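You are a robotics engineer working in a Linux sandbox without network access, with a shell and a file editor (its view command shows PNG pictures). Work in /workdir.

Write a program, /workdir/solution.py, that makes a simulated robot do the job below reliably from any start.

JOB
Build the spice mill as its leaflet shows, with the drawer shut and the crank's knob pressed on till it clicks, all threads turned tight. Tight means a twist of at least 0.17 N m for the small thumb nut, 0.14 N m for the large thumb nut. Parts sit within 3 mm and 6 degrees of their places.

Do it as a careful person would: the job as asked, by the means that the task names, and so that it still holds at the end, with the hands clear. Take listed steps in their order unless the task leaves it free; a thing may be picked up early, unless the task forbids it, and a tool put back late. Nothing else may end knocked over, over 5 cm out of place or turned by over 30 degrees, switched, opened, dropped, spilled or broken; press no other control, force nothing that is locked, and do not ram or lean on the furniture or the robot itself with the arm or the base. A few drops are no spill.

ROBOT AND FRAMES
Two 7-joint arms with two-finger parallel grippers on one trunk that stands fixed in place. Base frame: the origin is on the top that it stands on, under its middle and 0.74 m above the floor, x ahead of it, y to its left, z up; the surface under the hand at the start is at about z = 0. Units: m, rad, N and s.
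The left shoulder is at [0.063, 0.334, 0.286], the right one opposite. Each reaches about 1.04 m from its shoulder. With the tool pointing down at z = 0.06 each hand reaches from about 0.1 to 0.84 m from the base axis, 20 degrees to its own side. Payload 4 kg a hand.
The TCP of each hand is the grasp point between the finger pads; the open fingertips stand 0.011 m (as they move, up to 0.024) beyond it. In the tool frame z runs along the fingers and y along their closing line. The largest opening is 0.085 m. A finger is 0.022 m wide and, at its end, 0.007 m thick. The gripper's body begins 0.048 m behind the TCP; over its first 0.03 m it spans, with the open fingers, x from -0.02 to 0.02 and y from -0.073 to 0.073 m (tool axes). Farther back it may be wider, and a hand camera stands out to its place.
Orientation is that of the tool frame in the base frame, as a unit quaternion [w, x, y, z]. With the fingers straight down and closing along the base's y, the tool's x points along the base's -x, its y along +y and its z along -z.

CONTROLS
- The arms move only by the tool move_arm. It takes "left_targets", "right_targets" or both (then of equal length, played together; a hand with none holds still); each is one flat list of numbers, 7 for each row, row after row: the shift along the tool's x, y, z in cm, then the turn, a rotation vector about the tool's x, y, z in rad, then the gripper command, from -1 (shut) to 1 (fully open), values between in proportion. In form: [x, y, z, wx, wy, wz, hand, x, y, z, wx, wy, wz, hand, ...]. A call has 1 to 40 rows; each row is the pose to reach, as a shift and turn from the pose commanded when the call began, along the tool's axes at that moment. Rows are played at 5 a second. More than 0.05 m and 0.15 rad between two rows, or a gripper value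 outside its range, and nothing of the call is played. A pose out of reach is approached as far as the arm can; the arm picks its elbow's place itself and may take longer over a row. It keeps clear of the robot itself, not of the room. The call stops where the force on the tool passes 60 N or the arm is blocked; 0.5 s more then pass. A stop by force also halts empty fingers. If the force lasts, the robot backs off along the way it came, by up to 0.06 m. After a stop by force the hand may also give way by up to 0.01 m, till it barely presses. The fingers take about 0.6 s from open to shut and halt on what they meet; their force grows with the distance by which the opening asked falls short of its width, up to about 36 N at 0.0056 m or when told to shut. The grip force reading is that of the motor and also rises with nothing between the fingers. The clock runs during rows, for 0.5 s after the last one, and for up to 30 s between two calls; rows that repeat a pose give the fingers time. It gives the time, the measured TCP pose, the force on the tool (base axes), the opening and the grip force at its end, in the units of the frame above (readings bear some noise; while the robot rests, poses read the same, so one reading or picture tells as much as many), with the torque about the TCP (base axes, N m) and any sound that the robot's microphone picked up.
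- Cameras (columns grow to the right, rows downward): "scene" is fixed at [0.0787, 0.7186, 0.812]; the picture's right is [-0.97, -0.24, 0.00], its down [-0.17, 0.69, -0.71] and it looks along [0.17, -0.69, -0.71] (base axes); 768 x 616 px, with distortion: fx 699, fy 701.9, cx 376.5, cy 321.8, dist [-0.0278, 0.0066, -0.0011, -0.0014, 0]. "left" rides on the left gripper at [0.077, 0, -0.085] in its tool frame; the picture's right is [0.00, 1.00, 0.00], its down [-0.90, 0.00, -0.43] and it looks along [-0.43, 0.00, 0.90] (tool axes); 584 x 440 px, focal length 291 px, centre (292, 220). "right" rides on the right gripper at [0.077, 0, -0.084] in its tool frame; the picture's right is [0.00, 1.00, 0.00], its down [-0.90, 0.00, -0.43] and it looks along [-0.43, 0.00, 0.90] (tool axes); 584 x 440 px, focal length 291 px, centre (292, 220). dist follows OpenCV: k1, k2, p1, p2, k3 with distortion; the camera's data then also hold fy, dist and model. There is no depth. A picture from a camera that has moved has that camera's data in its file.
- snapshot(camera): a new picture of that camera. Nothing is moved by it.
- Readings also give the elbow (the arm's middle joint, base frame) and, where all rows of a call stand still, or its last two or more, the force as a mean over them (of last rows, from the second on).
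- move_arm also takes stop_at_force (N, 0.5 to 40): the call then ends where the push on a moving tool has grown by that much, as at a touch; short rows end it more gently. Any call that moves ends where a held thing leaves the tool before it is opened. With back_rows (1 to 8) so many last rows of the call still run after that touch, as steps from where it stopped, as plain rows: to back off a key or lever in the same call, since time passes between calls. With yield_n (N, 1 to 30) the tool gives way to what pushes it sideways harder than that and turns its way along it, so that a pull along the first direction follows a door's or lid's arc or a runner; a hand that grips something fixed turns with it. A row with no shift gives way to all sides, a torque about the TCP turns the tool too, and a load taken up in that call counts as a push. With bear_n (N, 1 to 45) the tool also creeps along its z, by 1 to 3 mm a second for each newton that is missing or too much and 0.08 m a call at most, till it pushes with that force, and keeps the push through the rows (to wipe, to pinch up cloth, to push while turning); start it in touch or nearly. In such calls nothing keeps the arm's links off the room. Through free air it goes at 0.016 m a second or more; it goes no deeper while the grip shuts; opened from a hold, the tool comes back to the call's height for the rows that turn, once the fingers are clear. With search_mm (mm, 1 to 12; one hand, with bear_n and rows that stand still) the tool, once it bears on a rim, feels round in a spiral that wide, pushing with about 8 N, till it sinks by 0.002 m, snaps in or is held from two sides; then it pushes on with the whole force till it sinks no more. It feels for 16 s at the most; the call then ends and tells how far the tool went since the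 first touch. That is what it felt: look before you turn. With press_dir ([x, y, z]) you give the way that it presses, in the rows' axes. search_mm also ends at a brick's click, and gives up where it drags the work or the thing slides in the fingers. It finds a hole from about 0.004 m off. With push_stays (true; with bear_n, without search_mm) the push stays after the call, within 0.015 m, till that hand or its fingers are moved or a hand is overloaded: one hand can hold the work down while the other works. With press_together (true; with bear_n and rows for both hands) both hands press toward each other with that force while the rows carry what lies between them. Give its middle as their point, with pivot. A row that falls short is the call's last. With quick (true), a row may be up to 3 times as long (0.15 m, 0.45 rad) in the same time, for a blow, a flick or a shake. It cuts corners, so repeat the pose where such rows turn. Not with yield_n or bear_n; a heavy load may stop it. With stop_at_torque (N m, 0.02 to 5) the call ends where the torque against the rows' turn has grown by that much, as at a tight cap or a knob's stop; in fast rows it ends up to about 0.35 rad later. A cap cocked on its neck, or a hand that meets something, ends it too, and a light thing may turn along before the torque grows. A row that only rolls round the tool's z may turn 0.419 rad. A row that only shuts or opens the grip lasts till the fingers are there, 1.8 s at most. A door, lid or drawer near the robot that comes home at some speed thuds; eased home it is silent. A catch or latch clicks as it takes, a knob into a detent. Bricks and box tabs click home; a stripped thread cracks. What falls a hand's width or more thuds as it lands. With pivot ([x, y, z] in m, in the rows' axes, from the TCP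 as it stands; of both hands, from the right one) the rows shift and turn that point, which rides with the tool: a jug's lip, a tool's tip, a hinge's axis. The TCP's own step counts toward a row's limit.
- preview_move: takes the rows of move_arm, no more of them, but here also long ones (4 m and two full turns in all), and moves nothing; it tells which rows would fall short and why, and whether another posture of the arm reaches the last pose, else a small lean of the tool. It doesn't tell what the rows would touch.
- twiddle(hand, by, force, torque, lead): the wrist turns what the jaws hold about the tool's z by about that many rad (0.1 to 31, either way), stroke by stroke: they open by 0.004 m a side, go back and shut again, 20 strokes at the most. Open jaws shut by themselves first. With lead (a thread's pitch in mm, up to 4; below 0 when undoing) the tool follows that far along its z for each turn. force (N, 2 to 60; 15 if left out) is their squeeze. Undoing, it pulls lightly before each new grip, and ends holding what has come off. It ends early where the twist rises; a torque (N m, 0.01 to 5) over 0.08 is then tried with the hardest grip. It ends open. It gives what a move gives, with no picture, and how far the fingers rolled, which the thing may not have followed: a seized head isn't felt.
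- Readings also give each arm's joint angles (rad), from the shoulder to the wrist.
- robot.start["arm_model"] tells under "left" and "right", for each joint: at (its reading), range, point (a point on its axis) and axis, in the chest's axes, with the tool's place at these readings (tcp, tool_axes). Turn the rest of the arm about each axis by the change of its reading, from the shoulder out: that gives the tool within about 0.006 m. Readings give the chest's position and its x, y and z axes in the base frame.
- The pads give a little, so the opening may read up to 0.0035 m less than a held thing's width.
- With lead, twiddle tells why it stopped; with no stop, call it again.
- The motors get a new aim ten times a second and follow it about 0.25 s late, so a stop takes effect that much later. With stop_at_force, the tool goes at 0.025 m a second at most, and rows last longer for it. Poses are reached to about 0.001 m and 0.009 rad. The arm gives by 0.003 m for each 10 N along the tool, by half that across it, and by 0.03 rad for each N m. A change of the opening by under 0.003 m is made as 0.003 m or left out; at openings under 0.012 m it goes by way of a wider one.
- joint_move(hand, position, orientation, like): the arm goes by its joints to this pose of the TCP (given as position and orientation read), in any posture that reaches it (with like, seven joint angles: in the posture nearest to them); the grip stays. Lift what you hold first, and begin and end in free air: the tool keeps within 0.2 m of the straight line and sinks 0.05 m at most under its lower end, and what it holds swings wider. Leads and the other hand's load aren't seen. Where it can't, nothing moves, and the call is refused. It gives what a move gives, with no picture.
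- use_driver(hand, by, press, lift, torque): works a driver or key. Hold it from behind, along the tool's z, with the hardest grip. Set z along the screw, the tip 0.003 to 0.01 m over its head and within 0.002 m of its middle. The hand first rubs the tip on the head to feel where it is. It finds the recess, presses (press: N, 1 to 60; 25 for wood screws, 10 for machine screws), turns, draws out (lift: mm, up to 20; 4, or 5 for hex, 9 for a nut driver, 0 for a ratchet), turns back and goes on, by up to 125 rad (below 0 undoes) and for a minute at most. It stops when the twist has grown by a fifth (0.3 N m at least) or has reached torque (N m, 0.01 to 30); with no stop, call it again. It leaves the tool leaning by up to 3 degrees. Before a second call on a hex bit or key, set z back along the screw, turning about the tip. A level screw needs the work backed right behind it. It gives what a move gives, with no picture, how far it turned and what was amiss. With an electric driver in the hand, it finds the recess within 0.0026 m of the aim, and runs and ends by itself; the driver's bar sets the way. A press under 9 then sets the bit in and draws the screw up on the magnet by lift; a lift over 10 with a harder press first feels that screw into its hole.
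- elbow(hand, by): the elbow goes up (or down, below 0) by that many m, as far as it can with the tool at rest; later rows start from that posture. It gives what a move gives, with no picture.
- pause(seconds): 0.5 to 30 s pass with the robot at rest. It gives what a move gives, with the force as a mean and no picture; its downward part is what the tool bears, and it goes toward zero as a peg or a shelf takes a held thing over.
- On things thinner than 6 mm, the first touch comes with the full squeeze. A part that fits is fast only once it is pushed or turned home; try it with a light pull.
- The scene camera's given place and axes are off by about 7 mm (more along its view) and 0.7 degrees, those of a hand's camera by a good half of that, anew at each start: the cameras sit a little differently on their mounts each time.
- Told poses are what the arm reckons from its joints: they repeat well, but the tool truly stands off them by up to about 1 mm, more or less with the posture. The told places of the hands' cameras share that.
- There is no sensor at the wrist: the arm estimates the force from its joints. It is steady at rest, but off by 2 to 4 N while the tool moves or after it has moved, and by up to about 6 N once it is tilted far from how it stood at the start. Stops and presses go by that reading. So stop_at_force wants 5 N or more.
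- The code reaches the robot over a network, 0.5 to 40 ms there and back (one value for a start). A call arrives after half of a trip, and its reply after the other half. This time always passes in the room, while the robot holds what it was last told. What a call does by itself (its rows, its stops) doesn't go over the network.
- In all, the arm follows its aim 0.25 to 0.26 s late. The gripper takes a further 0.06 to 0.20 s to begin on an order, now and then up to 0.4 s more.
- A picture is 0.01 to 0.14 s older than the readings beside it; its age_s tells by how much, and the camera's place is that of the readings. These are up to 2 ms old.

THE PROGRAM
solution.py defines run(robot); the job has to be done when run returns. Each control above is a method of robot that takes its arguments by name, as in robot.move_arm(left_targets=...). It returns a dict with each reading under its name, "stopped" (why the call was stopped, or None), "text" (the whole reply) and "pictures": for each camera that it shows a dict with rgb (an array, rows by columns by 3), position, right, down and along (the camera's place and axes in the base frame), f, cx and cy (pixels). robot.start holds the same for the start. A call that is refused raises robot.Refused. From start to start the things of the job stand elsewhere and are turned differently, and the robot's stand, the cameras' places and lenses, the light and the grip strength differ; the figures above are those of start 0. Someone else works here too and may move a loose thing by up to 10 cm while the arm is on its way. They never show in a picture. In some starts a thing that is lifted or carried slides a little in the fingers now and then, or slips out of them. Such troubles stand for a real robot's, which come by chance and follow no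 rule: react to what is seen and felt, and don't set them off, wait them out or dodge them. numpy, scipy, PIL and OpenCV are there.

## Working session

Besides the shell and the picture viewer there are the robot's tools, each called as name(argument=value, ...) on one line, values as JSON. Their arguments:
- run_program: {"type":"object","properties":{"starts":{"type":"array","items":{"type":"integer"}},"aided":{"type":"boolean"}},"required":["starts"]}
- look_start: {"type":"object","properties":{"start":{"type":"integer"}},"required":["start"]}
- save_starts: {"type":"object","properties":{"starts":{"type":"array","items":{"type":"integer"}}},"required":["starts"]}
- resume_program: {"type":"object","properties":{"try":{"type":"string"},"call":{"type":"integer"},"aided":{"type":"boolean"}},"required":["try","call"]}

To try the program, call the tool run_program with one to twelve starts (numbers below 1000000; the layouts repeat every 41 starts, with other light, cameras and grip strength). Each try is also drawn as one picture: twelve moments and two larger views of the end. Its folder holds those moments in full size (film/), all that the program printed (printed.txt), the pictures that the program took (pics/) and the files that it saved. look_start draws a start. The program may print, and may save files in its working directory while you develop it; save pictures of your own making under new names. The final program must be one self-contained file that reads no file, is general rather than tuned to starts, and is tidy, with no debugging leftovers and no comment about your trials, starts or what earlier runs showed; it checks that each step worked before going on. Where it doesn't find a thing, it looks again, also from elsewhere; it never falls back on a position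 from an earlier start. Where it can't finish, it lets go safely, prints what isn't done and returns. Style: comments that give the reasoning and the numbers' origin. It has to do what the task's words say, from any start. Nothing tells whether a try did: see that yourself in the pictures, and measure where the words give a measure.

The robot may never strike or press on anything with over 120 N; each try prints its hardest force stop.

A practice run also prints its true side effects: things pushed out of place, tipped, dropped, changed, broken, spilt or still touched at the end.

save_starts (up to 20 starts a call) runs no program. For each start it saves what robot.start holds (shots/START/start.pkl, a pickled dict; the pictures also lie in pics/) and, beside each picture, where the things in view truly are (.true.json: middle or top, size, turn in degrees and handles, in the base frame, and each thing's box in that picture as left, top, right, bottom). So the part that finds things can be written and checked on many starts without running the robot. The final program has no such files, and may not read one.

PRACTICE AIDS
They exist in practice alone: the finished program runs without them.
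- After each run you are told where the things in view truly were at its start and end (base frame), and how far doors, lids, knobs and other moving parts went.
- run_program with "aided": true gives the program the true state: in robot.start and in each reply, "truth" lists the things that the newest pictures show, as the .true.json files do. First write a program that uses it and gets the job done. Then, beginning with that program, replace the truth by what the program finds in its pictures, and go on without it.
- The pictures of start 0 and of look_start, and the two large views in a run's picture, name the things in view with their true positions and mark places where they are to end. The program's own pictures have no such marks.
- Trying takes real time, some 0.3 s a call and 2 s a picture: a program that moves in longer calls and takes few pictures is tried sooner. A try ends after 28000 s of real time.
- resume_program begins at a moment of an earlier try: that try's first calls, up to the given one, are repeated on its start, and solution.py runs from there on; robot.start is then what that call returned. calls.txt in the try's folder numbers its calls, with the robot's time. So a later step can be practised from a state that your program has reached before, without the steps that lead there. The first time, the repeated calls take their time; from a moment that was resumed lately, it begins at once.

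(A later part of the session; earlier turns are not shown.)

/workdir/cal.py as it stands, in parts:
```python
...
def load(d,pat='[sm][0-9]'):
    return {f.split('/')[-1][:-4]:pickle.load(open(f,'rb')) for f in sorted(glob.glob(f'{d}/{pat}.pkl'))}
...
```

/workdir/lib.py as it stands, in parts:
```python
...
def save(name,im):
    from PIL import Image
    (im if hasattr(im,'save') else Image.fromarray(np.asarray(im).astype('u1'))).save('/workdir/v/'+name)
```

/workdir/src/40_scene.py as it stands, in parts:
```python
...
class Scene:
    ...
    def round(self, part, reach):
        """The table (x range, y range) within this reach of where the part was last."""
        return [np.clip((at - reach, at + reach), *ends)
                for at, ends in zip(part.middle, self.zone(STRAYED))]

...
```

View /workdir/v/endC.png

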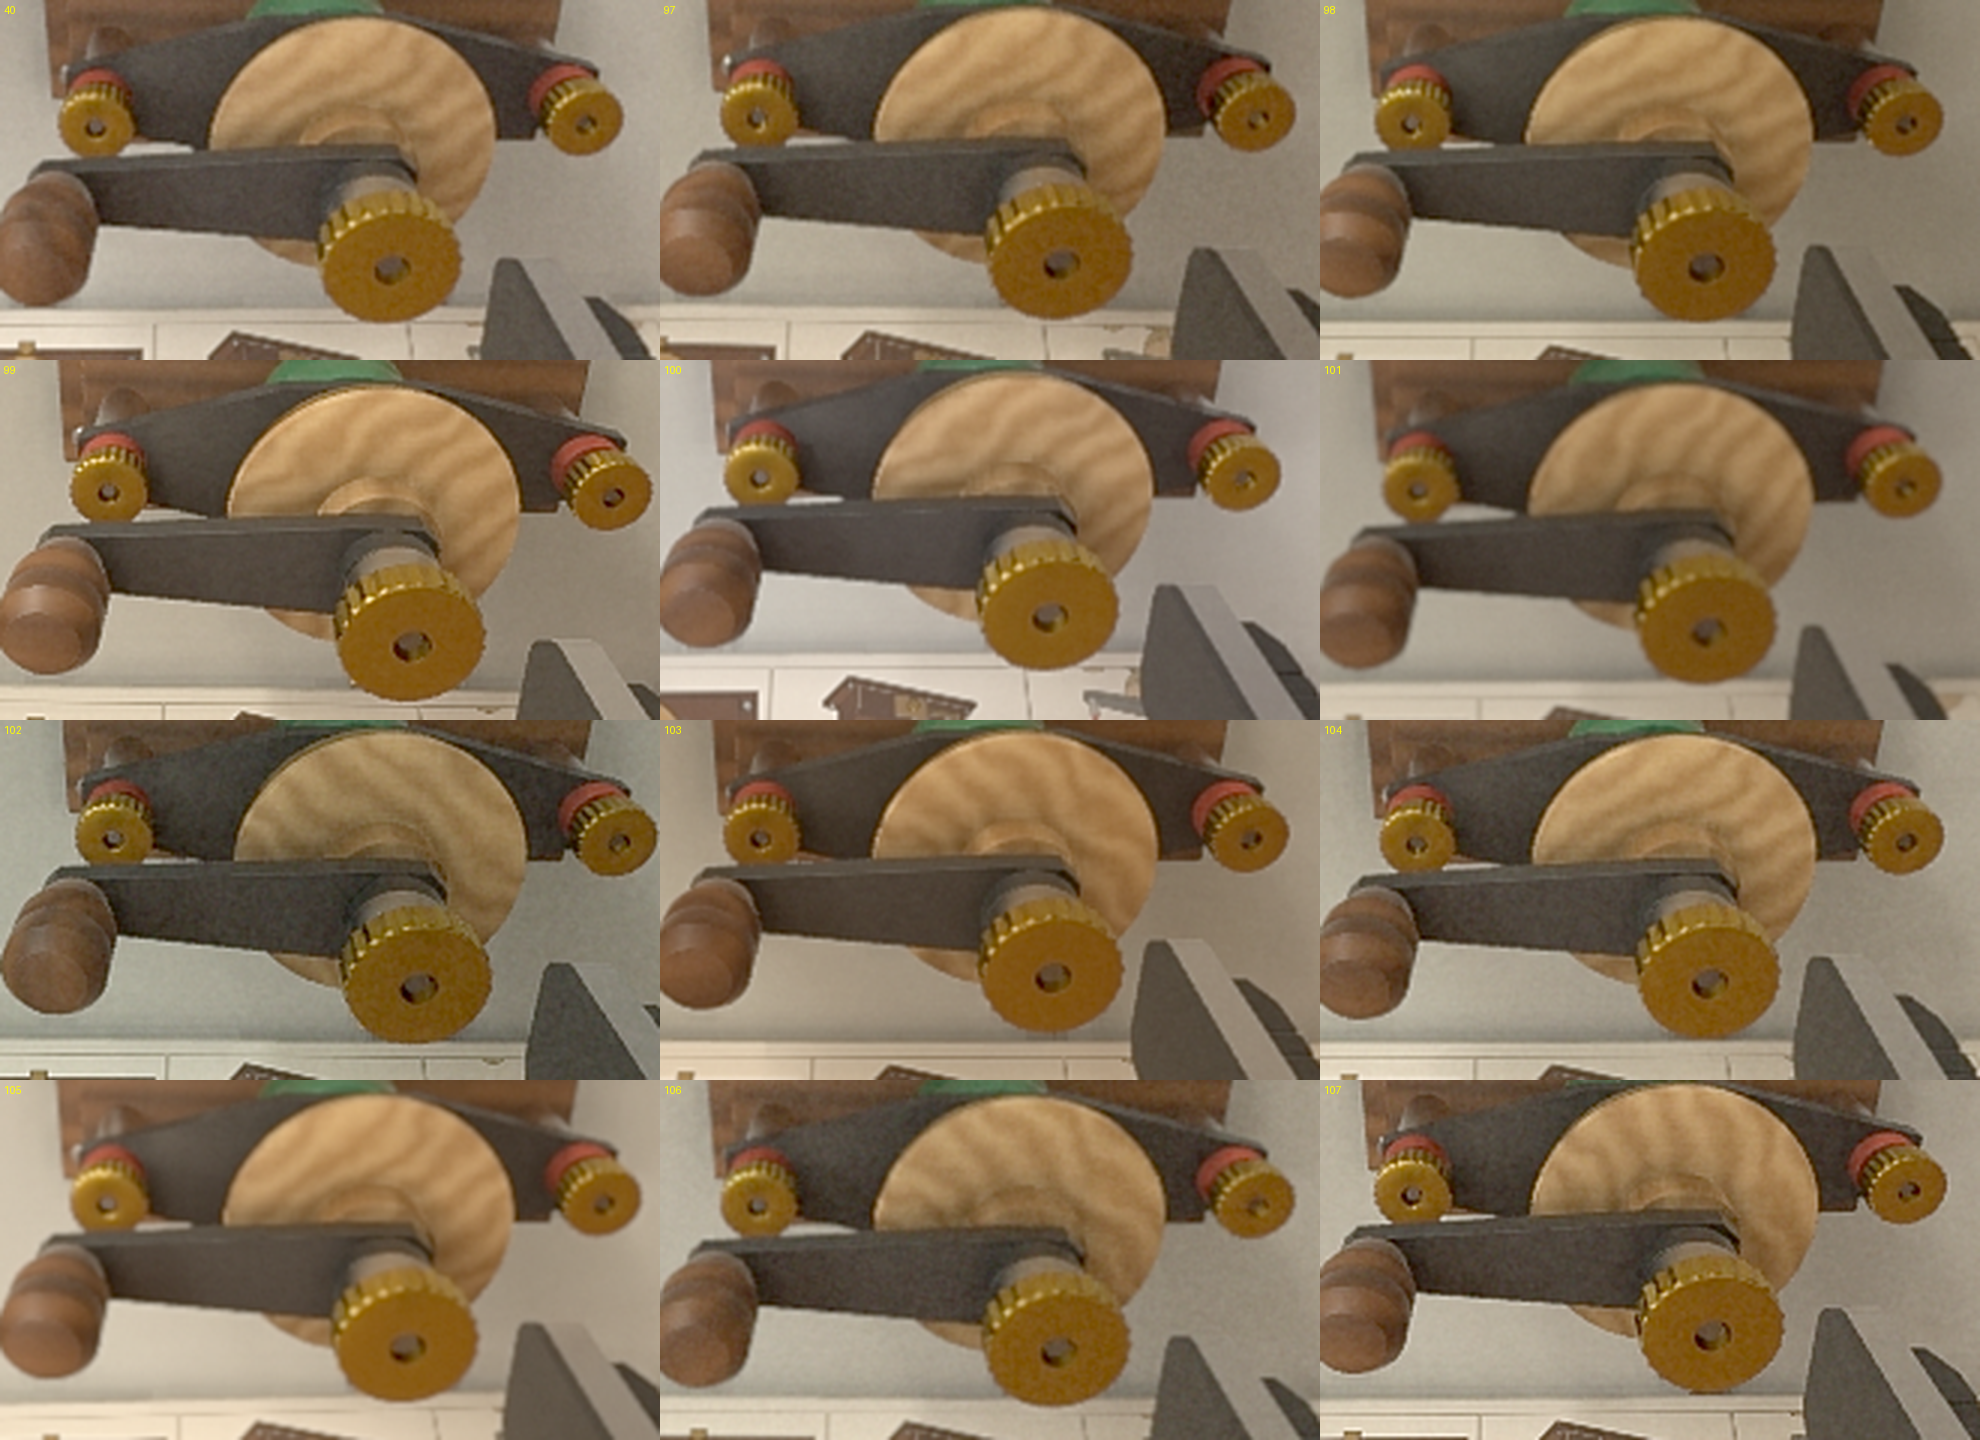

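```bash
cd /workdir; sed -n 1816,2423p solution.py
```

```text
class Job:
    """Builds the mill, one seat after the other."""

    TRIES = 20          # moves for one seat, those that only make room included
    LOOK = 0.06         # how far over a grasp the hand stops for a picture

    def __init__(self, robot):
        self.arm, self.scene = Arm(robot), Scene()
        self.move = None            # the move under way
        self.held = None            # the part's pose in the tool frame while it is in the hand
        self.seated, self.finished = {}, []
        self.crank_sighted = False

    def build(self):
        follow_ups = {DrawerSeat: [self.shut_drawer], NutSeat: [self.tighten],
                      KnobSeat: [self.press_knob, self.straighten_crank]}
        self.look_round()
        for seat in SEATS:
            self.persist(self.place, seat)
            for step in follow_ups.get(type(seat), []):
                self.persist(step, seat)
            self.finished.append(seat)
        self.retreat()

    def persist(self, step, seat):
        """Repeat a step until it says that it is done, recovering from what goes wrong."""
        last = 'too much was in the way'
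        for _ in range(self.TRIES):
            try:
                self.recover()
                if step(seat):
                    return
            except Mishap as mishap:
                last = mishap
                self.note(mishap)
        raise Trouble(f'the {seat.kind.name} did not go on: {last}')

    # ---- looking

    def look(self):
        return View(self.arm.picture(), self.scene.camera, self.arm.gap)

    def look_from(self, x, y, yaw, z=0.3):
        """A picture with the hand upright and wide open, as near to this pose as it can stand."""
        out = vec(x, y, 0) - SHOULDER * (1, 1, 0)
        farthest = np.sqrt(0.7 ** 2 - (z + HAND - SHOULDER[2]) ** 2)
        place = SHOULDER * (1, 1, 0) + out / norm(out) * np.clip(norm(out), 0.2, farthest) + z * UP
        stands = (tool_pose(place, yaw + turn) for turn in (0, 0.15, -0.15, 0.3, -0.3))
        self.arm.jaws(0.085)
        self.arm.jump(next(tool for tool in stands if reachable([tool])))
        return self.look()

    def survey(self, turn=0.0):
        """Six pictures that cover the table: three that look ahead and three that look back."""
        y = self.scene.mill.pose.p[1]
        stands = [(0.48, 0.25, 0), (0.49, 0, 0), (0.47, -0.22, 0),
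                  (0.25, -0.25, PI), (0.25, 0, PI), (0.24, 0.27, PI)]
        return [self.look_from(x, y + aside, yaw + turn) for x, aside, yaw in stands]

    def look_round(self):
        """Find the mill, calibrate the camera on it, and find the room and the parts."""
        arm, scene = self.arm, self.scene
        arm.park_the_other()
        arm.jaws(0.085)
        views = [self.look()]
        for yaw in (0.6, -0.6, PI / 2, -PI / 2):
            if scene.find_mill(views[-1]):
                break
            views = [self.look_from(0.32, -0.28, yaw, z=0.42)]
        if not (scene.mill or scene.find_mill(views[-1])):
            raise Trouble('the mill is not to be seen')
        # The hand may start over the counter: it stays high until it is over the mill.
        x, y, _ = scene.mill.pose.p
        views.append(self.look_from(x, y, np.copysign(0.5, -arm.joints[6]), z=0.42))
        for turn in (0, 0.5):
            views += self.survey(turn)
            if scene.calibrate(views) and scene.find_room(views):
                break
        else:
            raise Trouble('the mill and its surroundings can not be made out')
        for part in scene.parts:
            part.sighted(*scene.locate(part, views, scene.zone(LAID_OUT)))
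        scene.find_strays(views)

    def hunt(self, part):
        """Look for a lost part: round its last place from three sides, then all over the table."""
        scene, views = self.scene, []
        if part.pose:
            near = scene.round(part, 0.17)
            turn = -np.copysign(PI / 2, self.arm.joints[6])     # away from the wrist's nearer end
            for yaw in self.arm.pose.yaw + turn * np.arange(3):
                x, y, _ = part.middle - 0.08 * heading(yaw)
                x, y = np.clip(x, 0.22, 0.49), max(y, scene.counter + 0.13)
                views.append(self.look_from(x, y, yaw))
                if len(views) > 1:
                    scene.follow_knocked(part, views)
                    if part.sighted(*scene.locate(part, views, near), SEEN + DOUBT):
                        return True
        part.fell, close = True, list(views)
        for turn in (0.3, -0.6):
            views += self.survey(turn)
            anywhere = scene.locate(part, views, scene.zone(STRAYED))
            # Failing a clear match, a weak one near its last place is likelier than one elsewhere.
            if (part.sighted(*anywhere, SEEN + DOUBT)
                    or (close and part.sighted(*scene.locate(part, close, near)))
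                    or part.sighted(*anywhere)):
                return True
            part.refuted = []   # it may just have been hidden from the closer look
        return False

    # ---- putting a part on its seat

    def place(self, seat):
        """Make one move toward having a part on this seat; says whether it is there now."""
        if isinstance(seat, KnobSeat) and not self.crank_sighted:
            self.sight_crank()
        for part in self.scene.parts:
            # One that isn't needed yet may still turn up, once the table is emptier.
            if part.state == Part.LOST and (part.kind is seat.kind or not part.missed):
                part.missed = not self.hunt(part)
                if part.over is seat and not part.missed and self.take_as_seated(part, part.pose):
                    return True
        crank = self.scene.crank
        if crank.state == Part.LOOSE and abs(crank.pose.R[2, 1]) > 0.9:
            self.tip_over(crank)
        else:
            self.carry_out(self.next_move(seat))
        return seat in self.seated

    def next_move(self, seat):
        """The move to the seat if it is free, else the move that makes it possible."""
        scene = self.scene
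        parts = [part for part in scene.loose() if part.kind is seat.kind]
        if not parts:
            raise Trouble(f'the {seat.kind.name} is not to be found')
        direct = [Planner(scene, part).to_seat(seat) for part in parts if not part.propped]
        direct = sorted(filter(None, direct), key=lambda move: move.cost)
        if direct and not direct[0].blockers:
            return direct[0]
        if direct:
            return self.way_out(direct[0].blockers, [direct[0].room], parts, seat)
        return self.way_out((), [], parts, seat)

    def way_out(self, blockers, needed, wanted=(), seat=None):
        """A move that frees the room which is `needed`, or gets a wanted part to a better place.

        Where yet other parts are in the way of such a move, it is their turn first.
        """
        scene = self.scene
        queue = [part for part in scene.parts if part in blockers] + list(wanted)
        front = [scene.mill.pose((x, 0, 0)) for x in (0, -0.08, -0.14)]
        for part in queue:
            shun = front + [p.middle for p in wanted if p is not part]
            purpose = {'seat': seat} if part in wanted else {'needed': needed}
            move = Planner(scene, part).to_table(shun, **purpose)
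            if move and not move.blockers:
                return move
            if move:
                queue += [p for p in scene.parts if p in move.blockers and p not in queue]
                needed = needed + [move.room]
        part = queue[0]     # perhaps it was mistaken, or is gone by now
        part.state = Part.LOST
        part.refuted.append(part.middle)
        raise Mishap(f'there is no way to take the {part.kind.name}')

    def carry_out(self, move):
        self.move = move
        if self.pick(move):
            self.arm.move(move.way_over)
            if not move.seat:
                self.set_down(move.goal)
            elif isinstance(move.seat, DrawerSeat):
                self.slide_in(move.seat, move.goal)
            else:
                self.thread_on(move.seat, move.goal)

    def pick(self, move):
        """Take the part after a close look; says no if that look showed it to lie otherwise."""
        arm, scene, part, grasp = self.arm, self.scene, move.part, move.grasp
        arm.jump(move.way_in[0])
        arm.opening = grasp.hold.opening
        above = grasp.tool.at_height(min(grasp.tool.p[2] + self.LOOK, move.way_in[-1].p[2]))
        arm.move(move.way_in + glide(move.way_in[-1], above))
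        view = self.look()
        scene.review(view, part)
        quality, pose = scene.refit(part, [view])
        if quality < SEEN:
            part.state = Part.LOST
            part.refuted.append(part.middle)
            part.failed.append(grasp.tool)
            return False
        if part.fell and upended(part.kind, pose, view):
            part.pose = pose.turned(PI * pose.R[:, 0], pose(part.kind.middle))
            return False
        if part.kind.turns == 0 and abs(pose.R[2, 2]) > 0.9:
            pose = Pose(pose.p, part.pose.R)
        tool, part.pose = pose * part.pose.inverse() * grasp.tool, pose
        arm.move([tool.at_height(above.p[2])])
        if arm.feel(tool, 10):
            raise Mishap('the fingers met something on their way down')
        arm.jaws(0)
        if not grasp.hold.least < arm.gap < grasp.hold.width + 1.5 * MM:
            raise Mishap('the jaws did not close on the part as they should')
        part.state, part.over = Part.HELD, None
        self.held = arm.pose.inverse() * tool * grasp.held
        self.held.p[1] = grasp.held.p[1]        # the jaws have centred it
        self.lift(0.02)
        return True

    def lift(self, height):
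        self.arm.follow(glide(self.arm.aim, self.arm.aim.raised(height), 0.01))

    def holding(self):
        """The held part's pose now."""
        if self.arm.gap < self.move.grasp.hold.least:
            raise Slip('the jaws are empty')
        return self.arm.pose * self.held

    def take_aim(self, seat, goal):
        """Hover with the part over `goal` and see how it sits now; says whether it has slid."""
        kind, others = seat.kind, self.scene.things()
        self.arm.move([goal.raised(seat.hover()) * self.held.inverse()])
        view, pose = self.look(), self.holding()
        side, middle = view.tool.R[:, 1], pose(kind.middle)
        pads = view.tool((fingertip(view.gap) - 5 * MM) * UP)
        # Its weight can swing it about the closing line, but only if its middle is well off that.
        lever = np.cross(middle - pads, -UP) @ side
        axis = side * np.sign(lever) * (abs(lever) > 0.015)
        swings = [pose.turned(angle * axis, pads) for angle in np.arange(0, 0.25, 0.03)]
        slides = -UP * np.arange(0, 10 * MM, MM)[:, None]
        scores = np.array([scan(kind, start, slides, [view], [view.open]) for start in swings])
        i, j = np.unravel_index(scores.argmax(), scores.shape)
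        # A part that looks 0.3 mm smaller than its model seems farther off. So the fit may also
        # move it along the line of sight, and sideways by the picture's error, but of all that
        # only the slide and the swing are believed.
        free = freedoms([2 * MM * UP, 0.3 * MM / kind.radius * (middle - view.eye.p),
                         0.5 * MM * np.cross(side, UP), 0.3 * MM * side])
        free = np.vstack([free, 0.03 * np.r_[np.cross(axis, middle - pads), axis]])
        fits = [fit(kind, start, [view], others, free, (3, 2, 1.5))
                for start in (pose, swings[i].shifted(slides[j]))]
        plain, moved = (match(kind, found, [view], others)[0] for found in fits)
        found = fits[int(moved > plain + 0.05)]
        change = np.r_[found(kind.middle) - middle, rot_vector(found.R @ pose.R.T)]
        slide, swing = np.linalg.lstsq(free.T, change, rcond=None)[0][[0, -1]] * (2 * MM, 0.03)
        # The hand's own reckoning is good to 0.5 mm; the picture counts where it is far off that.
        seen = max(plain, moved) > SEEN
        slid, swung = seen and slide < -2.3 * MM, seen and swing > 0.035
        pose = pose.turned(swung * swing * axis, pads).raised(slid * slide)
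        self.held = view.tool.inverse() * pose
        return slid

    def feed(self, seat, goal):
        """Move the held part on to `goal`: slowly where it can catch, feeling round if it does.

        Says whether something stopped it in the last stretch.
        """
        arm, start, way = self.arm, self.arm.aim, seat.way(self.scene)
        catches = seat.catches - seat.short

        def left():
            return (goal.p - self.holding().p) @ way

        def tool(distance):
            return aim.shifted(-way * distance) * self.held.inverse()

        aim, retries = goal, list(seat.retries)
        for _ in range(len(retries) + 2 * len(catches)):
            touched = arm.follow([tool(d) for d in feeding_steps(left(), catches)], stop_at_force=7)
            caught = left()
            if caught < min(4 * MM, catches.min() / 2):
                return touched
            if seat.spiral(caught):
                arm.bear(9, way=way, search_mm=seat.spiral(caught))
                if caught - left() < 1.5 * MM and way[2]:
                    arm.stir()
            if caught - left() > 1.5 * MM:      # past it: go on where the part has found its way
                aim = aim.shifted(self.holding().p + way * left() - aim.p)
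            elif caught < seat.snug:
                return True
            elif retries:       # back over the last catch, and offer it a little differently
                aim = goal * retries.pop(0)
                back = 4 * MM + max(left(), min(catches[catches > left() - 3 * MM], default=0))
                arm.move([arm.pose.shifted(way * (left() - back)), tool(back)])
            else:
                break
        arm.follow(glide(arm.aim, start, 0.01))
        raise Mishap(f'the {seat.kind.name} stays caught')

    def thread_on(self, seat, goal):
        """Lower the held part over its rod, stud or pin, and let it go there."""
        arm = self.arm
        self.take_aim(seat, goal)
        arm.heard = ''      # a knob with a light catch may click as early as this
        self.crank_sighted = False
        if self.feed(seat, goal.raised(seat.short)) and seat.snug:
            arm.push_to(arm.aim.raised(goal.p[2] - self.holding().p[2] - 2 * MM))
        if seat.kind is CRANK:      # it went on as the square stood, and now turns that
            pose = self.holding()
            arm.move([arm.pose.turned(wrap(goal.yaw - pose.yaw) * UP, pose.p)])
        if isinstance(seat, NutSeat):
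            self.start_thread(seat)
        self.let_go()
        self.check_seat(seat)

    def start_thread(self, seat):
        """Give the nut its first turn in one grip, and try it with a light pull."""
        arm = self.arm
        for _ in range(2):
            arm.bear(4, [arm.pose * Pose(R=rot_z(seat.FIRST_TURN / 24 * i)) for i in range(1, 13)])
        before = arm.pose
        resisted = arm.follow(glide(before, before.raised(6 * MM), 0.5 * MM), stop_at_force=8)
        if not resisted and arm.pose.p[2] > before.p[2] + 2 * MM:
            arm.move(glide(arm.aim, self.move.tool.at_height(arm.aim.p[2] + 0.01), long_way=True))
            raise Mishap('the thread did not take')
        arm.aim = arm.pose      # stop pulling

    def slide_in(self, seat, goal):
        """Bring the drawer down in front of the mill, and feed it in until it stays by itself."""
        arm = self.arm
        if self.take_aim(seat, goal):       # it then hangs askew too, by more than its play
            raise Mishap('the drawer has slid in the fingers')
        ahead, corner_in, *swing_in, _ = (at * self.held.inverse() for at in seat.stages(goal))
        if arm.feel(ahead, 10) or arm.feel(corner_in, 7):
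            raise Mishap('the drawer has met something')
        arm.follow(swing_in)
        self.feed(seat, seat.stages(goal)[-1])
        arm.feel(arm.aim.raised(MM - seat.LIFT), 6)
        self.let_go()
        self.check_seat(seat)

    def set_down(self, goal):
        """Put the held part on the table."""
        tool, part = goal * self.held.inverse(), self.move.part
        self.arm.move([tool.raised(0.03)])
        if self.arm.feel(tool, 8):
            self.arm.bear(5)            # after a touch the hand backs off by some millimetres
        part.fell |= bool(goal(part.kind.points)[:, 2].min() > 3 * MM)
        self.let_go()
        part.pose = goal.raised(-goal(part.kind.points)[:, 2].min())
        part.sighted(*self.scene.refit(part, [self.look()]))
        part.over, part.failed, part.refuted = None, [], []

    def let_go(self):
        """Open the jaws and rise until the camera sees the part."""
        part = self.move.part
        if self.held:
            part.pose = self.holding()
        part.state, part.over, self.held = Part.LOST, self.move.seat, None     # until it is seen
        self.arm.jaws(self.move.grasp.hold.opening)
        self.lift(0.02)
        self.arm.move([self.arm.aim.raised(0.03)])

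    def check_seat(self, seat):
        """See whether the part that was just let go is on its seat.

        One picture tells little about heights. So it can bear out what the hand has felt, but
        where it doesn't, the part counts as lost and is looked for from several sides.
        """
        part = self.move.part
        quality, pose = self.scene.along_seat(part, seat, [self.look()])
        part.fell = True
        if quality > FELT:
            self.take_as_seated(part, pose)

    def take_as_seated(self, part, pose):
        """Count a part as mounted if it is seen on the seat over which it was; says if it is."""
        seat = part.over
        short, aside = seat.offsets(self.scene, pose)
        if aside < 3 * MM and short < seat.slack and pose.R[2, 2] > 0.99:
            part.pose, part.state = Pose(seat.pose(self.scene).p, pose.R), Part.MOUNTED
            self.seated[seat] = part
        return seat in self.seated

    # ---- pushing and turning

    def reach_for(self, part, tips, stances, gap=0):
        """Bring the fingertips over the first of these places, standing so that all are in reach.

        Gives the tool's poses for them, or None if something had to be put aside first.
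        """
        planner, options = Planner(self.scene, part), []
        for angles in stances:
            tool = tool_pose((0, 0, 0), *angles)
            tools = [tool.shifted(tip - fingertip(gap) * tool.R[:, 2]) for tip in tips]
            costs, blockers = zip(*(planner.hand_cost(tool, gap) for tool in tools))
            options.append((sum(costs), set().union(*blockers), tools))
        for cost, blockers, tools in sorted(options, key=lambda option: option[0]):
            path = cost < np.inf and planner.way_in(tools[0], gap)
            if path and blockers:
                needed = [tool(gripper(gap).points) for tool in tools]
                self.carry_out(self.way_out(blockers, needed))
                return None
            if path:
                self.arm.jump(path[0])
                self.arm.opening = gap
                self.arm.move(path + [tools[0].raised(0.045)])
                return tools
        raise Trouble(f'there is no way to reach the {part.kind.name}')

    def tip_over(self, crank):
        """Push the crank, which has landed on its edge, over onto its underside.

        The fingers meet it near its top and rise as that point will, or they would just shove it.
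        """
        way = -crank.pose.R[:, 2]
        touch = crank.pose(vec(35, 0, 7.7) * MM) + 6 * MM * UP - way * PAD_HALF
        tips = [touch - way * 6 * MM, touch, touch + 0.02 * (way + 0.4 * UP)]
        stances = itertools.product(np.arctan2(way[1], way[0]) + headings(2), [0], spread(0.6, 0.3))
        for tool in self.reach_for(crank, tips, stances) or ():
            crank.state = Part.LOST
            if self.arm.feel(tool, 10):
                raise Mishap('the fingers met something beside the crank')

    def shut_drawer(self, seat):
        """Push the drawer's knob with the pads' sides, gently and then firmly, till it is shut."""
        arm, scene, part = self.arm, self.scene, self.seated[seat]
        home, way = seat.pose(scene), seat.way(scene)
        shut = home(vec(-46, 0, 17) * MM) - way * PAD_HALF      # 4 mm under the knob's middle
        yaws = home.yaw + np.add.outer(headings(2), spread(0.3, 0.15)).ravel()
        stances = itertools.product(yaws, [0], spread(0.8, 0.2))
        tools = self.reach_for(part, [shut - way * (seat.slack + 0.008), shut], stances)
        if not tools:
            return False
        start, end = tools
        if arm.feel(start, 10):
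            raise Mishap('something stands in front of the drawer')
        for force in (12, 25, 40):
            arm.feel(end.shifted(way * (1 + 0.3 * force) * MM), force)
            if (arm.pose.p - end.p) @ way > -3 * MM:
                break
        arm.follow(glide(arm.aim, arm.aim.shifted(-0.02 * way), 0.01))
        arm.move([arm.aim.raised(0.08)])
        arm.jaws(0.06)
        if self.standing_off(seat) > 2 * MM:
            raise Mishap('the drawer is not shut')
        return True

    def standing_off(self, seat):
        """How far a picture from here shows the part on this seat to be short of it."""
        scene, part = self.scene, self.seated[seat]
        shape = DRAWER_KNOB if part.kind is DRAWER else part.kind
        quality, pose = scene.along_seat(part, seat, [self.look()], shape)
        if quality < FELT:
            raise Mishap(f'the {part.kind.name} is not to be seen on its seat')
        return seat.offsets(scene, pose)[0]

    def tighten(self, seat):
        """Turn a nut down until the wrist feels the twist that is asked for."""
        arm, hold = self.arm, seat.kind.holds[0]
        tools = self.reach_for(self.seated[seat], [seat.pose(self.scene)(hold.floor * UP)],
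                               [[yaw] for yaw in headings(24)], hold.opening)
        if not tools:
            return False
        if arm.feel(tools[0].raised(seat.short - MM), 10):
            raise Mishap('the fingers met something on their way down')
        tight = False
        for _ in range(4):      # a call lasts a minute and makes some 15 of the 33 rad left
            if not tight and arm.screw(25, seat.torque, seat.pitch):
                # The wrist's feel is good to 0.05 N m, so the nut gets more and is tried again.
                arm.screw(0.6, 1.6 * seat.torque, seat.pitch)
                tight = arm.screw(0.5, seat.torque, seat.pitch)
        self.lift(0.02)
        unwound = arm.pose * Pose(R=rot_z(0.6 * arm.joints[6]))     # from the wrist's end stop
        arm.move([unwound.at_height(tools[0].p[2] + 0.045)])
        if not tight or self.standing_off(seat) > 1.5 * MM:
            raise Mishap(f'the {seat.kind.name} is not tight')
        return True

    def sight_crank(self):
        """See where the crank points now: it turns easily, and any touch may have swung it."""
        scene, crank = self.scene, self.scene.crank
        x, y, _ = scene.mill.pose((0, -0.05, 0))
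        views = [self.look_from(x - 0.05 * np.cos(yaw), y, yaw, z=0.29) for yaw in (0, PI)]
        masks = [view.open for view in views]
        pose = max((crank.pose.turned(yaw * UP) for yaw in spread(PI, 0.02)),
                   key=lambda pose: scan(CRANK, pose, np.zeros((1, 3)), views, masks))
        swing = np.r_[np.cross(UP, pose(CRANK.middle) - pose.p), UP]       # about the rod
        pose = fit(CRANK, pose, views, scene.things(crank), 0.05 * swing[None], (3, 2, 1.5))
        if match(CRANK, pose, views, scene.things(crank))[0] < SEEN:
            raise Mishap('the crank is not to be seen')
        crank.pose, self.crank_sighted = Pose(crank.pose.p, pose.R), True

    def press_knob(self, seat):
        """Press on the knob's top, harder and harder, until it clicks."""
        arm, part = self.arm, self.seated[seat]
        top = seat.pose(self.scene)(KNOB.height * UP)
        tools = self.reach_for(part, [top], [[yaw] for yaw in headings(24)])
        if not tools:
            return False
        arm.feel(tools[0].raised(-4 * MM), 6)
        for force in (20, 32, 45):
            arm.bear(force)
            if 'snap' in arm.heard:
                break
        self.lift(0.03)
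        if 'snap' not in arm.heard:
            raise Trouble('the knob does not click')
        return True

    def straighten_crank(self, seat):
        """Close the jaws round the knob's place: they lead the crank to point along the mill."""
        arm, scene, hold = self.arm, self.scene, KNOB.holds[0]
        knob = seat.pose(scene)
        place = knob.turned(np.clip(-scene.crank_swing, -0.25, 0.25) * UP, scene.mill.pose.p)
        gap = hold.opening + 2 * (norm(place.p - knob.p) + 2 * MM)
        tools = self.reach_for(self.seated[seat], [place(hold.floor * UP)],
                               [[yaw] for yaw in place.yaw + headings(2)], gap)
        if not tools:
            return False
        if arm.feel(tools[0], 10):
            self.lift(0.02)     # the knob isn't where it was thought to be
        else:
            for opening in [*np.arange(gap, hold.width, -5 * MM)[1:], hold.width - MM, gap]:
                arm.jaws(opening)
        self.retreat()
        self.sight_crank()
        self.seated[seat].pose = seat.pose(scene)
        return abs(scene.crank_swing) < 0.025   # 2 mm at the knob

    # ---- getting out of a mishap

    def note(self, mishap):
        """Learn from what went wrong."""
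        if self.move:
            part, seat = self.move.part, self.move.seat
            if not isinstance(mishap, Slip):
                part.failed.append(self.move.grasp.tool)
            elif self.held:
                part.pose, part.state, part.fell = self.arm.pose * self.held, Part.LOST, True
                part.refuted, self.held = [], None
                if seat and seat.offsets(self.scene, part.pose)[1] < 0.025:     # the ring's bore
                    part.over = seat

    def recover(self):
        """Empty the hand, open the jaws and go to the hub."""
        arm, move = self.arm, self.move
        if self.held:
            self.put_back(move)
        elif move and arm.opening < move.grasp.hold.opening:
            arm.jaws(move.grasp.hold.opening)
        elif arm.gap < arm.opening - 3 * MM:    # a control that broke off has left the jaws shut
            arm.jaws(arm.opening)
        self.move = None
        self.retreat()

    def put_back(self, move):
        """Take the held part back to where it came from, or else set it on what is under it."""
        arm, path = self.arm, [move.grasp.tool] + move.way_over + [move.tool]
        self.holding()      # a knock may have struck it out of the jaws
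        apart = [norm(pose.p - arm.pose.p) + 0.1 * pose.angle_to(arm.pose) for pose in path]
        here = np.clip(np.argmin(apart), 1, len(path) - 2)
        try:
            if arm.wound_up and arm.pose.p[2] > 0.25:
                arm.jump(path[here].raised(0.05))   # on such a move the hand may sink by 0.05 m
            arm.move(path[here:0:-1])
            self.set_down(move.grasp.tool * move.grasp.held)
        except Mishap:
            if not self.held:
                raise
            self.holding()
            with contextlib.suppress(Mishap):
                arm.feel(arm.pose.at_height(0), 8)
            move.part.fell = True
            self.let_go()
        move.part.failed.append(move.grasp.tool)

    def give_up(self):
        """Let go and get clear, as far as that can be done."""
        for _ in range(3 * (self.scene.counter is not None)):   # before that, the hand is high up
            try:
                return self.recover()
            except Mishap as mishap:
                self.note(mishap)

    def retreat(self):
        """Take the hand up to the hub, and turn it upright."""
        arm = self.arm
        top = hub(self.scene, upright(arm.pose))
        if abs(top.p[2] - arm.pose.p[2]) < 5 * MM and tilt_of(arm.pose) < 0.02:
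            return
        path = Planner(self.scene).way_up(arm.pose, gripper(arm.gap).points)
        path = path or [arm.pose.at_height(top.p[2])]
        try:
            arm.move(path + [upright(path[-1])])
        except Short:       # a joint is at its end, and turning upright frees it
            with contextlib.suppress(Short):
                arm.move([top])
            arm.jump(top)


def feeding_steps(distance, catches):
    """The distances from the goal at which rows end: 5 mm apart, but 1 mm near it or a catch."""
    steps = []
    while distance > 0:
        ahead = min(distance - catch for catch in [*catches, 0] if distance - catch > -3 * MM)
        distance -= np.clip(ahead - 5 * MM, MM, 5 * MM)
        steps.append(distance)
    return steps + [-0.5 * MM]


def run(robot):
    job = Job(robot)
    try:
        job.build()
    except (Trouble, Mishap) as trouble:
        print('Stopped:', trouble)
        print('Not done:', ', '.join(seat.kind.name for seat in SEATS if seat not in job.finished))
        job.give_up()
```

```bash
cd /workdir; cat > t81.py <<'E'
import glob,json,numpy as np,pickle
starts=[40,97,98,99,100,101,102,103,104,105,106,107]
ev=[]
for s in starts:
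    d=f'runs/039_start{s}'
    js=sorted(glob.glob(d+'/pics/*_right.json'))[1:]
    calls=[l.split() for l in open(d+'/calls.txt')]
    snaps=[i for i,c in enumerate(calls) if c[3]=='snapshot']
    assert len(snaps)==len(js),(len(snaps),len(js))
    P=[json.load(open(j)) for j in js]
    hunt=[abs(p['position'][2]-.3846)<.003 and abs(p['along'][2]+.9)<.01 and calls[k-1][3] in('joint_move','move_arm') for p,k in zip(P,snaps)]
    i=8;out=[]
    while i<len(P):
        if hunt[i]:
            j=i
            while j<len(P) and hunt[j]: j+=1
            between=[c[3][0] for c in calls[snaps[i-1]+1:snaps[i]]]
            out.append((i,j-i,js[i-1][-14:-11],calls[snaps[i]][1],''.join(between),np.round(P[i-1]['position'],2).tolist()))
            ev.append((s,[x[:-5]+'.png' for x in js[i-1:j+1]]))
            i=j
        else: i+=1
    print(s,len(P))
    for o in out: print('   ',o)
pickle.dump(ev,open('v/ev.pkl','wb'))
E
python t81.py; awk '{print $4,$5,$6}' runs/039_*/calls.txt | sort | uniq -c
```

```text
40 78
    (11, 2, '053', '134.4', 'mmmmmmmmj', [0.23, 0.09, 0.18])
    (71, 2, '478', '1478.2', 'mmj', [0.38, 0.1, 0.13])
97 79
98 83
    (16, 2, '100', '239.4', 'mmj', [0.52, -0.43, 0.2])
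    (37, 2, '225', '501.8', 'mmmmmmmmj', [0.5, 0.01, 0.12])
    (57, 2, '366', '1110.2', 'mmmmmmmmj', [0.54, -0.05, 0.18])
99 75
100 71
101 76
    (30, 2, '188', '390.4', 'mmj', [0.47, -0.33, 0.21])
102 86
    (9, 9, '036', '135.2', 'mmmmmmmmj', [0.24, -0.12, 0.19])
    (26, 2, '133', '347.9', 'mmmmmmmj', [0.4, -0.38, 0.2])
103 73
104 85
    (28, 2, '172', '351.8', 'mmmmmmmmj', [0.24, -0.15, 0.12])
    (49, 2, '316', '809.6', 'mmmmmmmmj', [0.19, 0.2, 0.17])
    (70, 2, '456', '1236.2', 'mmmmmmmmj', [0.32, -0.21, 0.17])
105 75
    (47, 2, '307', '808.7', 'mmj', [0.05, 0.17, 0.17])
106 69
107 67
    502 joint_move  
   3915 move_arm  
    917 snapshot  
    191 twiddle  
```

```bash
cd /workdir; python - <<'E'
from PIL import Image,ImageDraw
import pickle,numpy as np
ev=pickle.load(open('v/ev.pkl','rb'))
def th(f,l):
    im=Image.open(f).convert('RGB');a=(np.asarray(im)/255.)**.7*255
    im=Image.fromarray(a.astype('u1')).resize((438,330),Image.LANCZOS);ImageDraw.Draw(im).text((4,4),l,fill=(255,255,0));return im
for n in range(3):
    M=Image.new('RGB',(4*438,4*330))
    for r,(s,fs) in enumerate(ev[n*4:n*4+4]):
        for c,f in enumerate([fs[0],fs[1],fs[-2],fs[-1]]): M.paste(th(f,f'{s} {f[-13:-10]}'),(c*438,r*330))
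    M.save(f'v/ev{n}.png')
E
```

```text
(no output)
```

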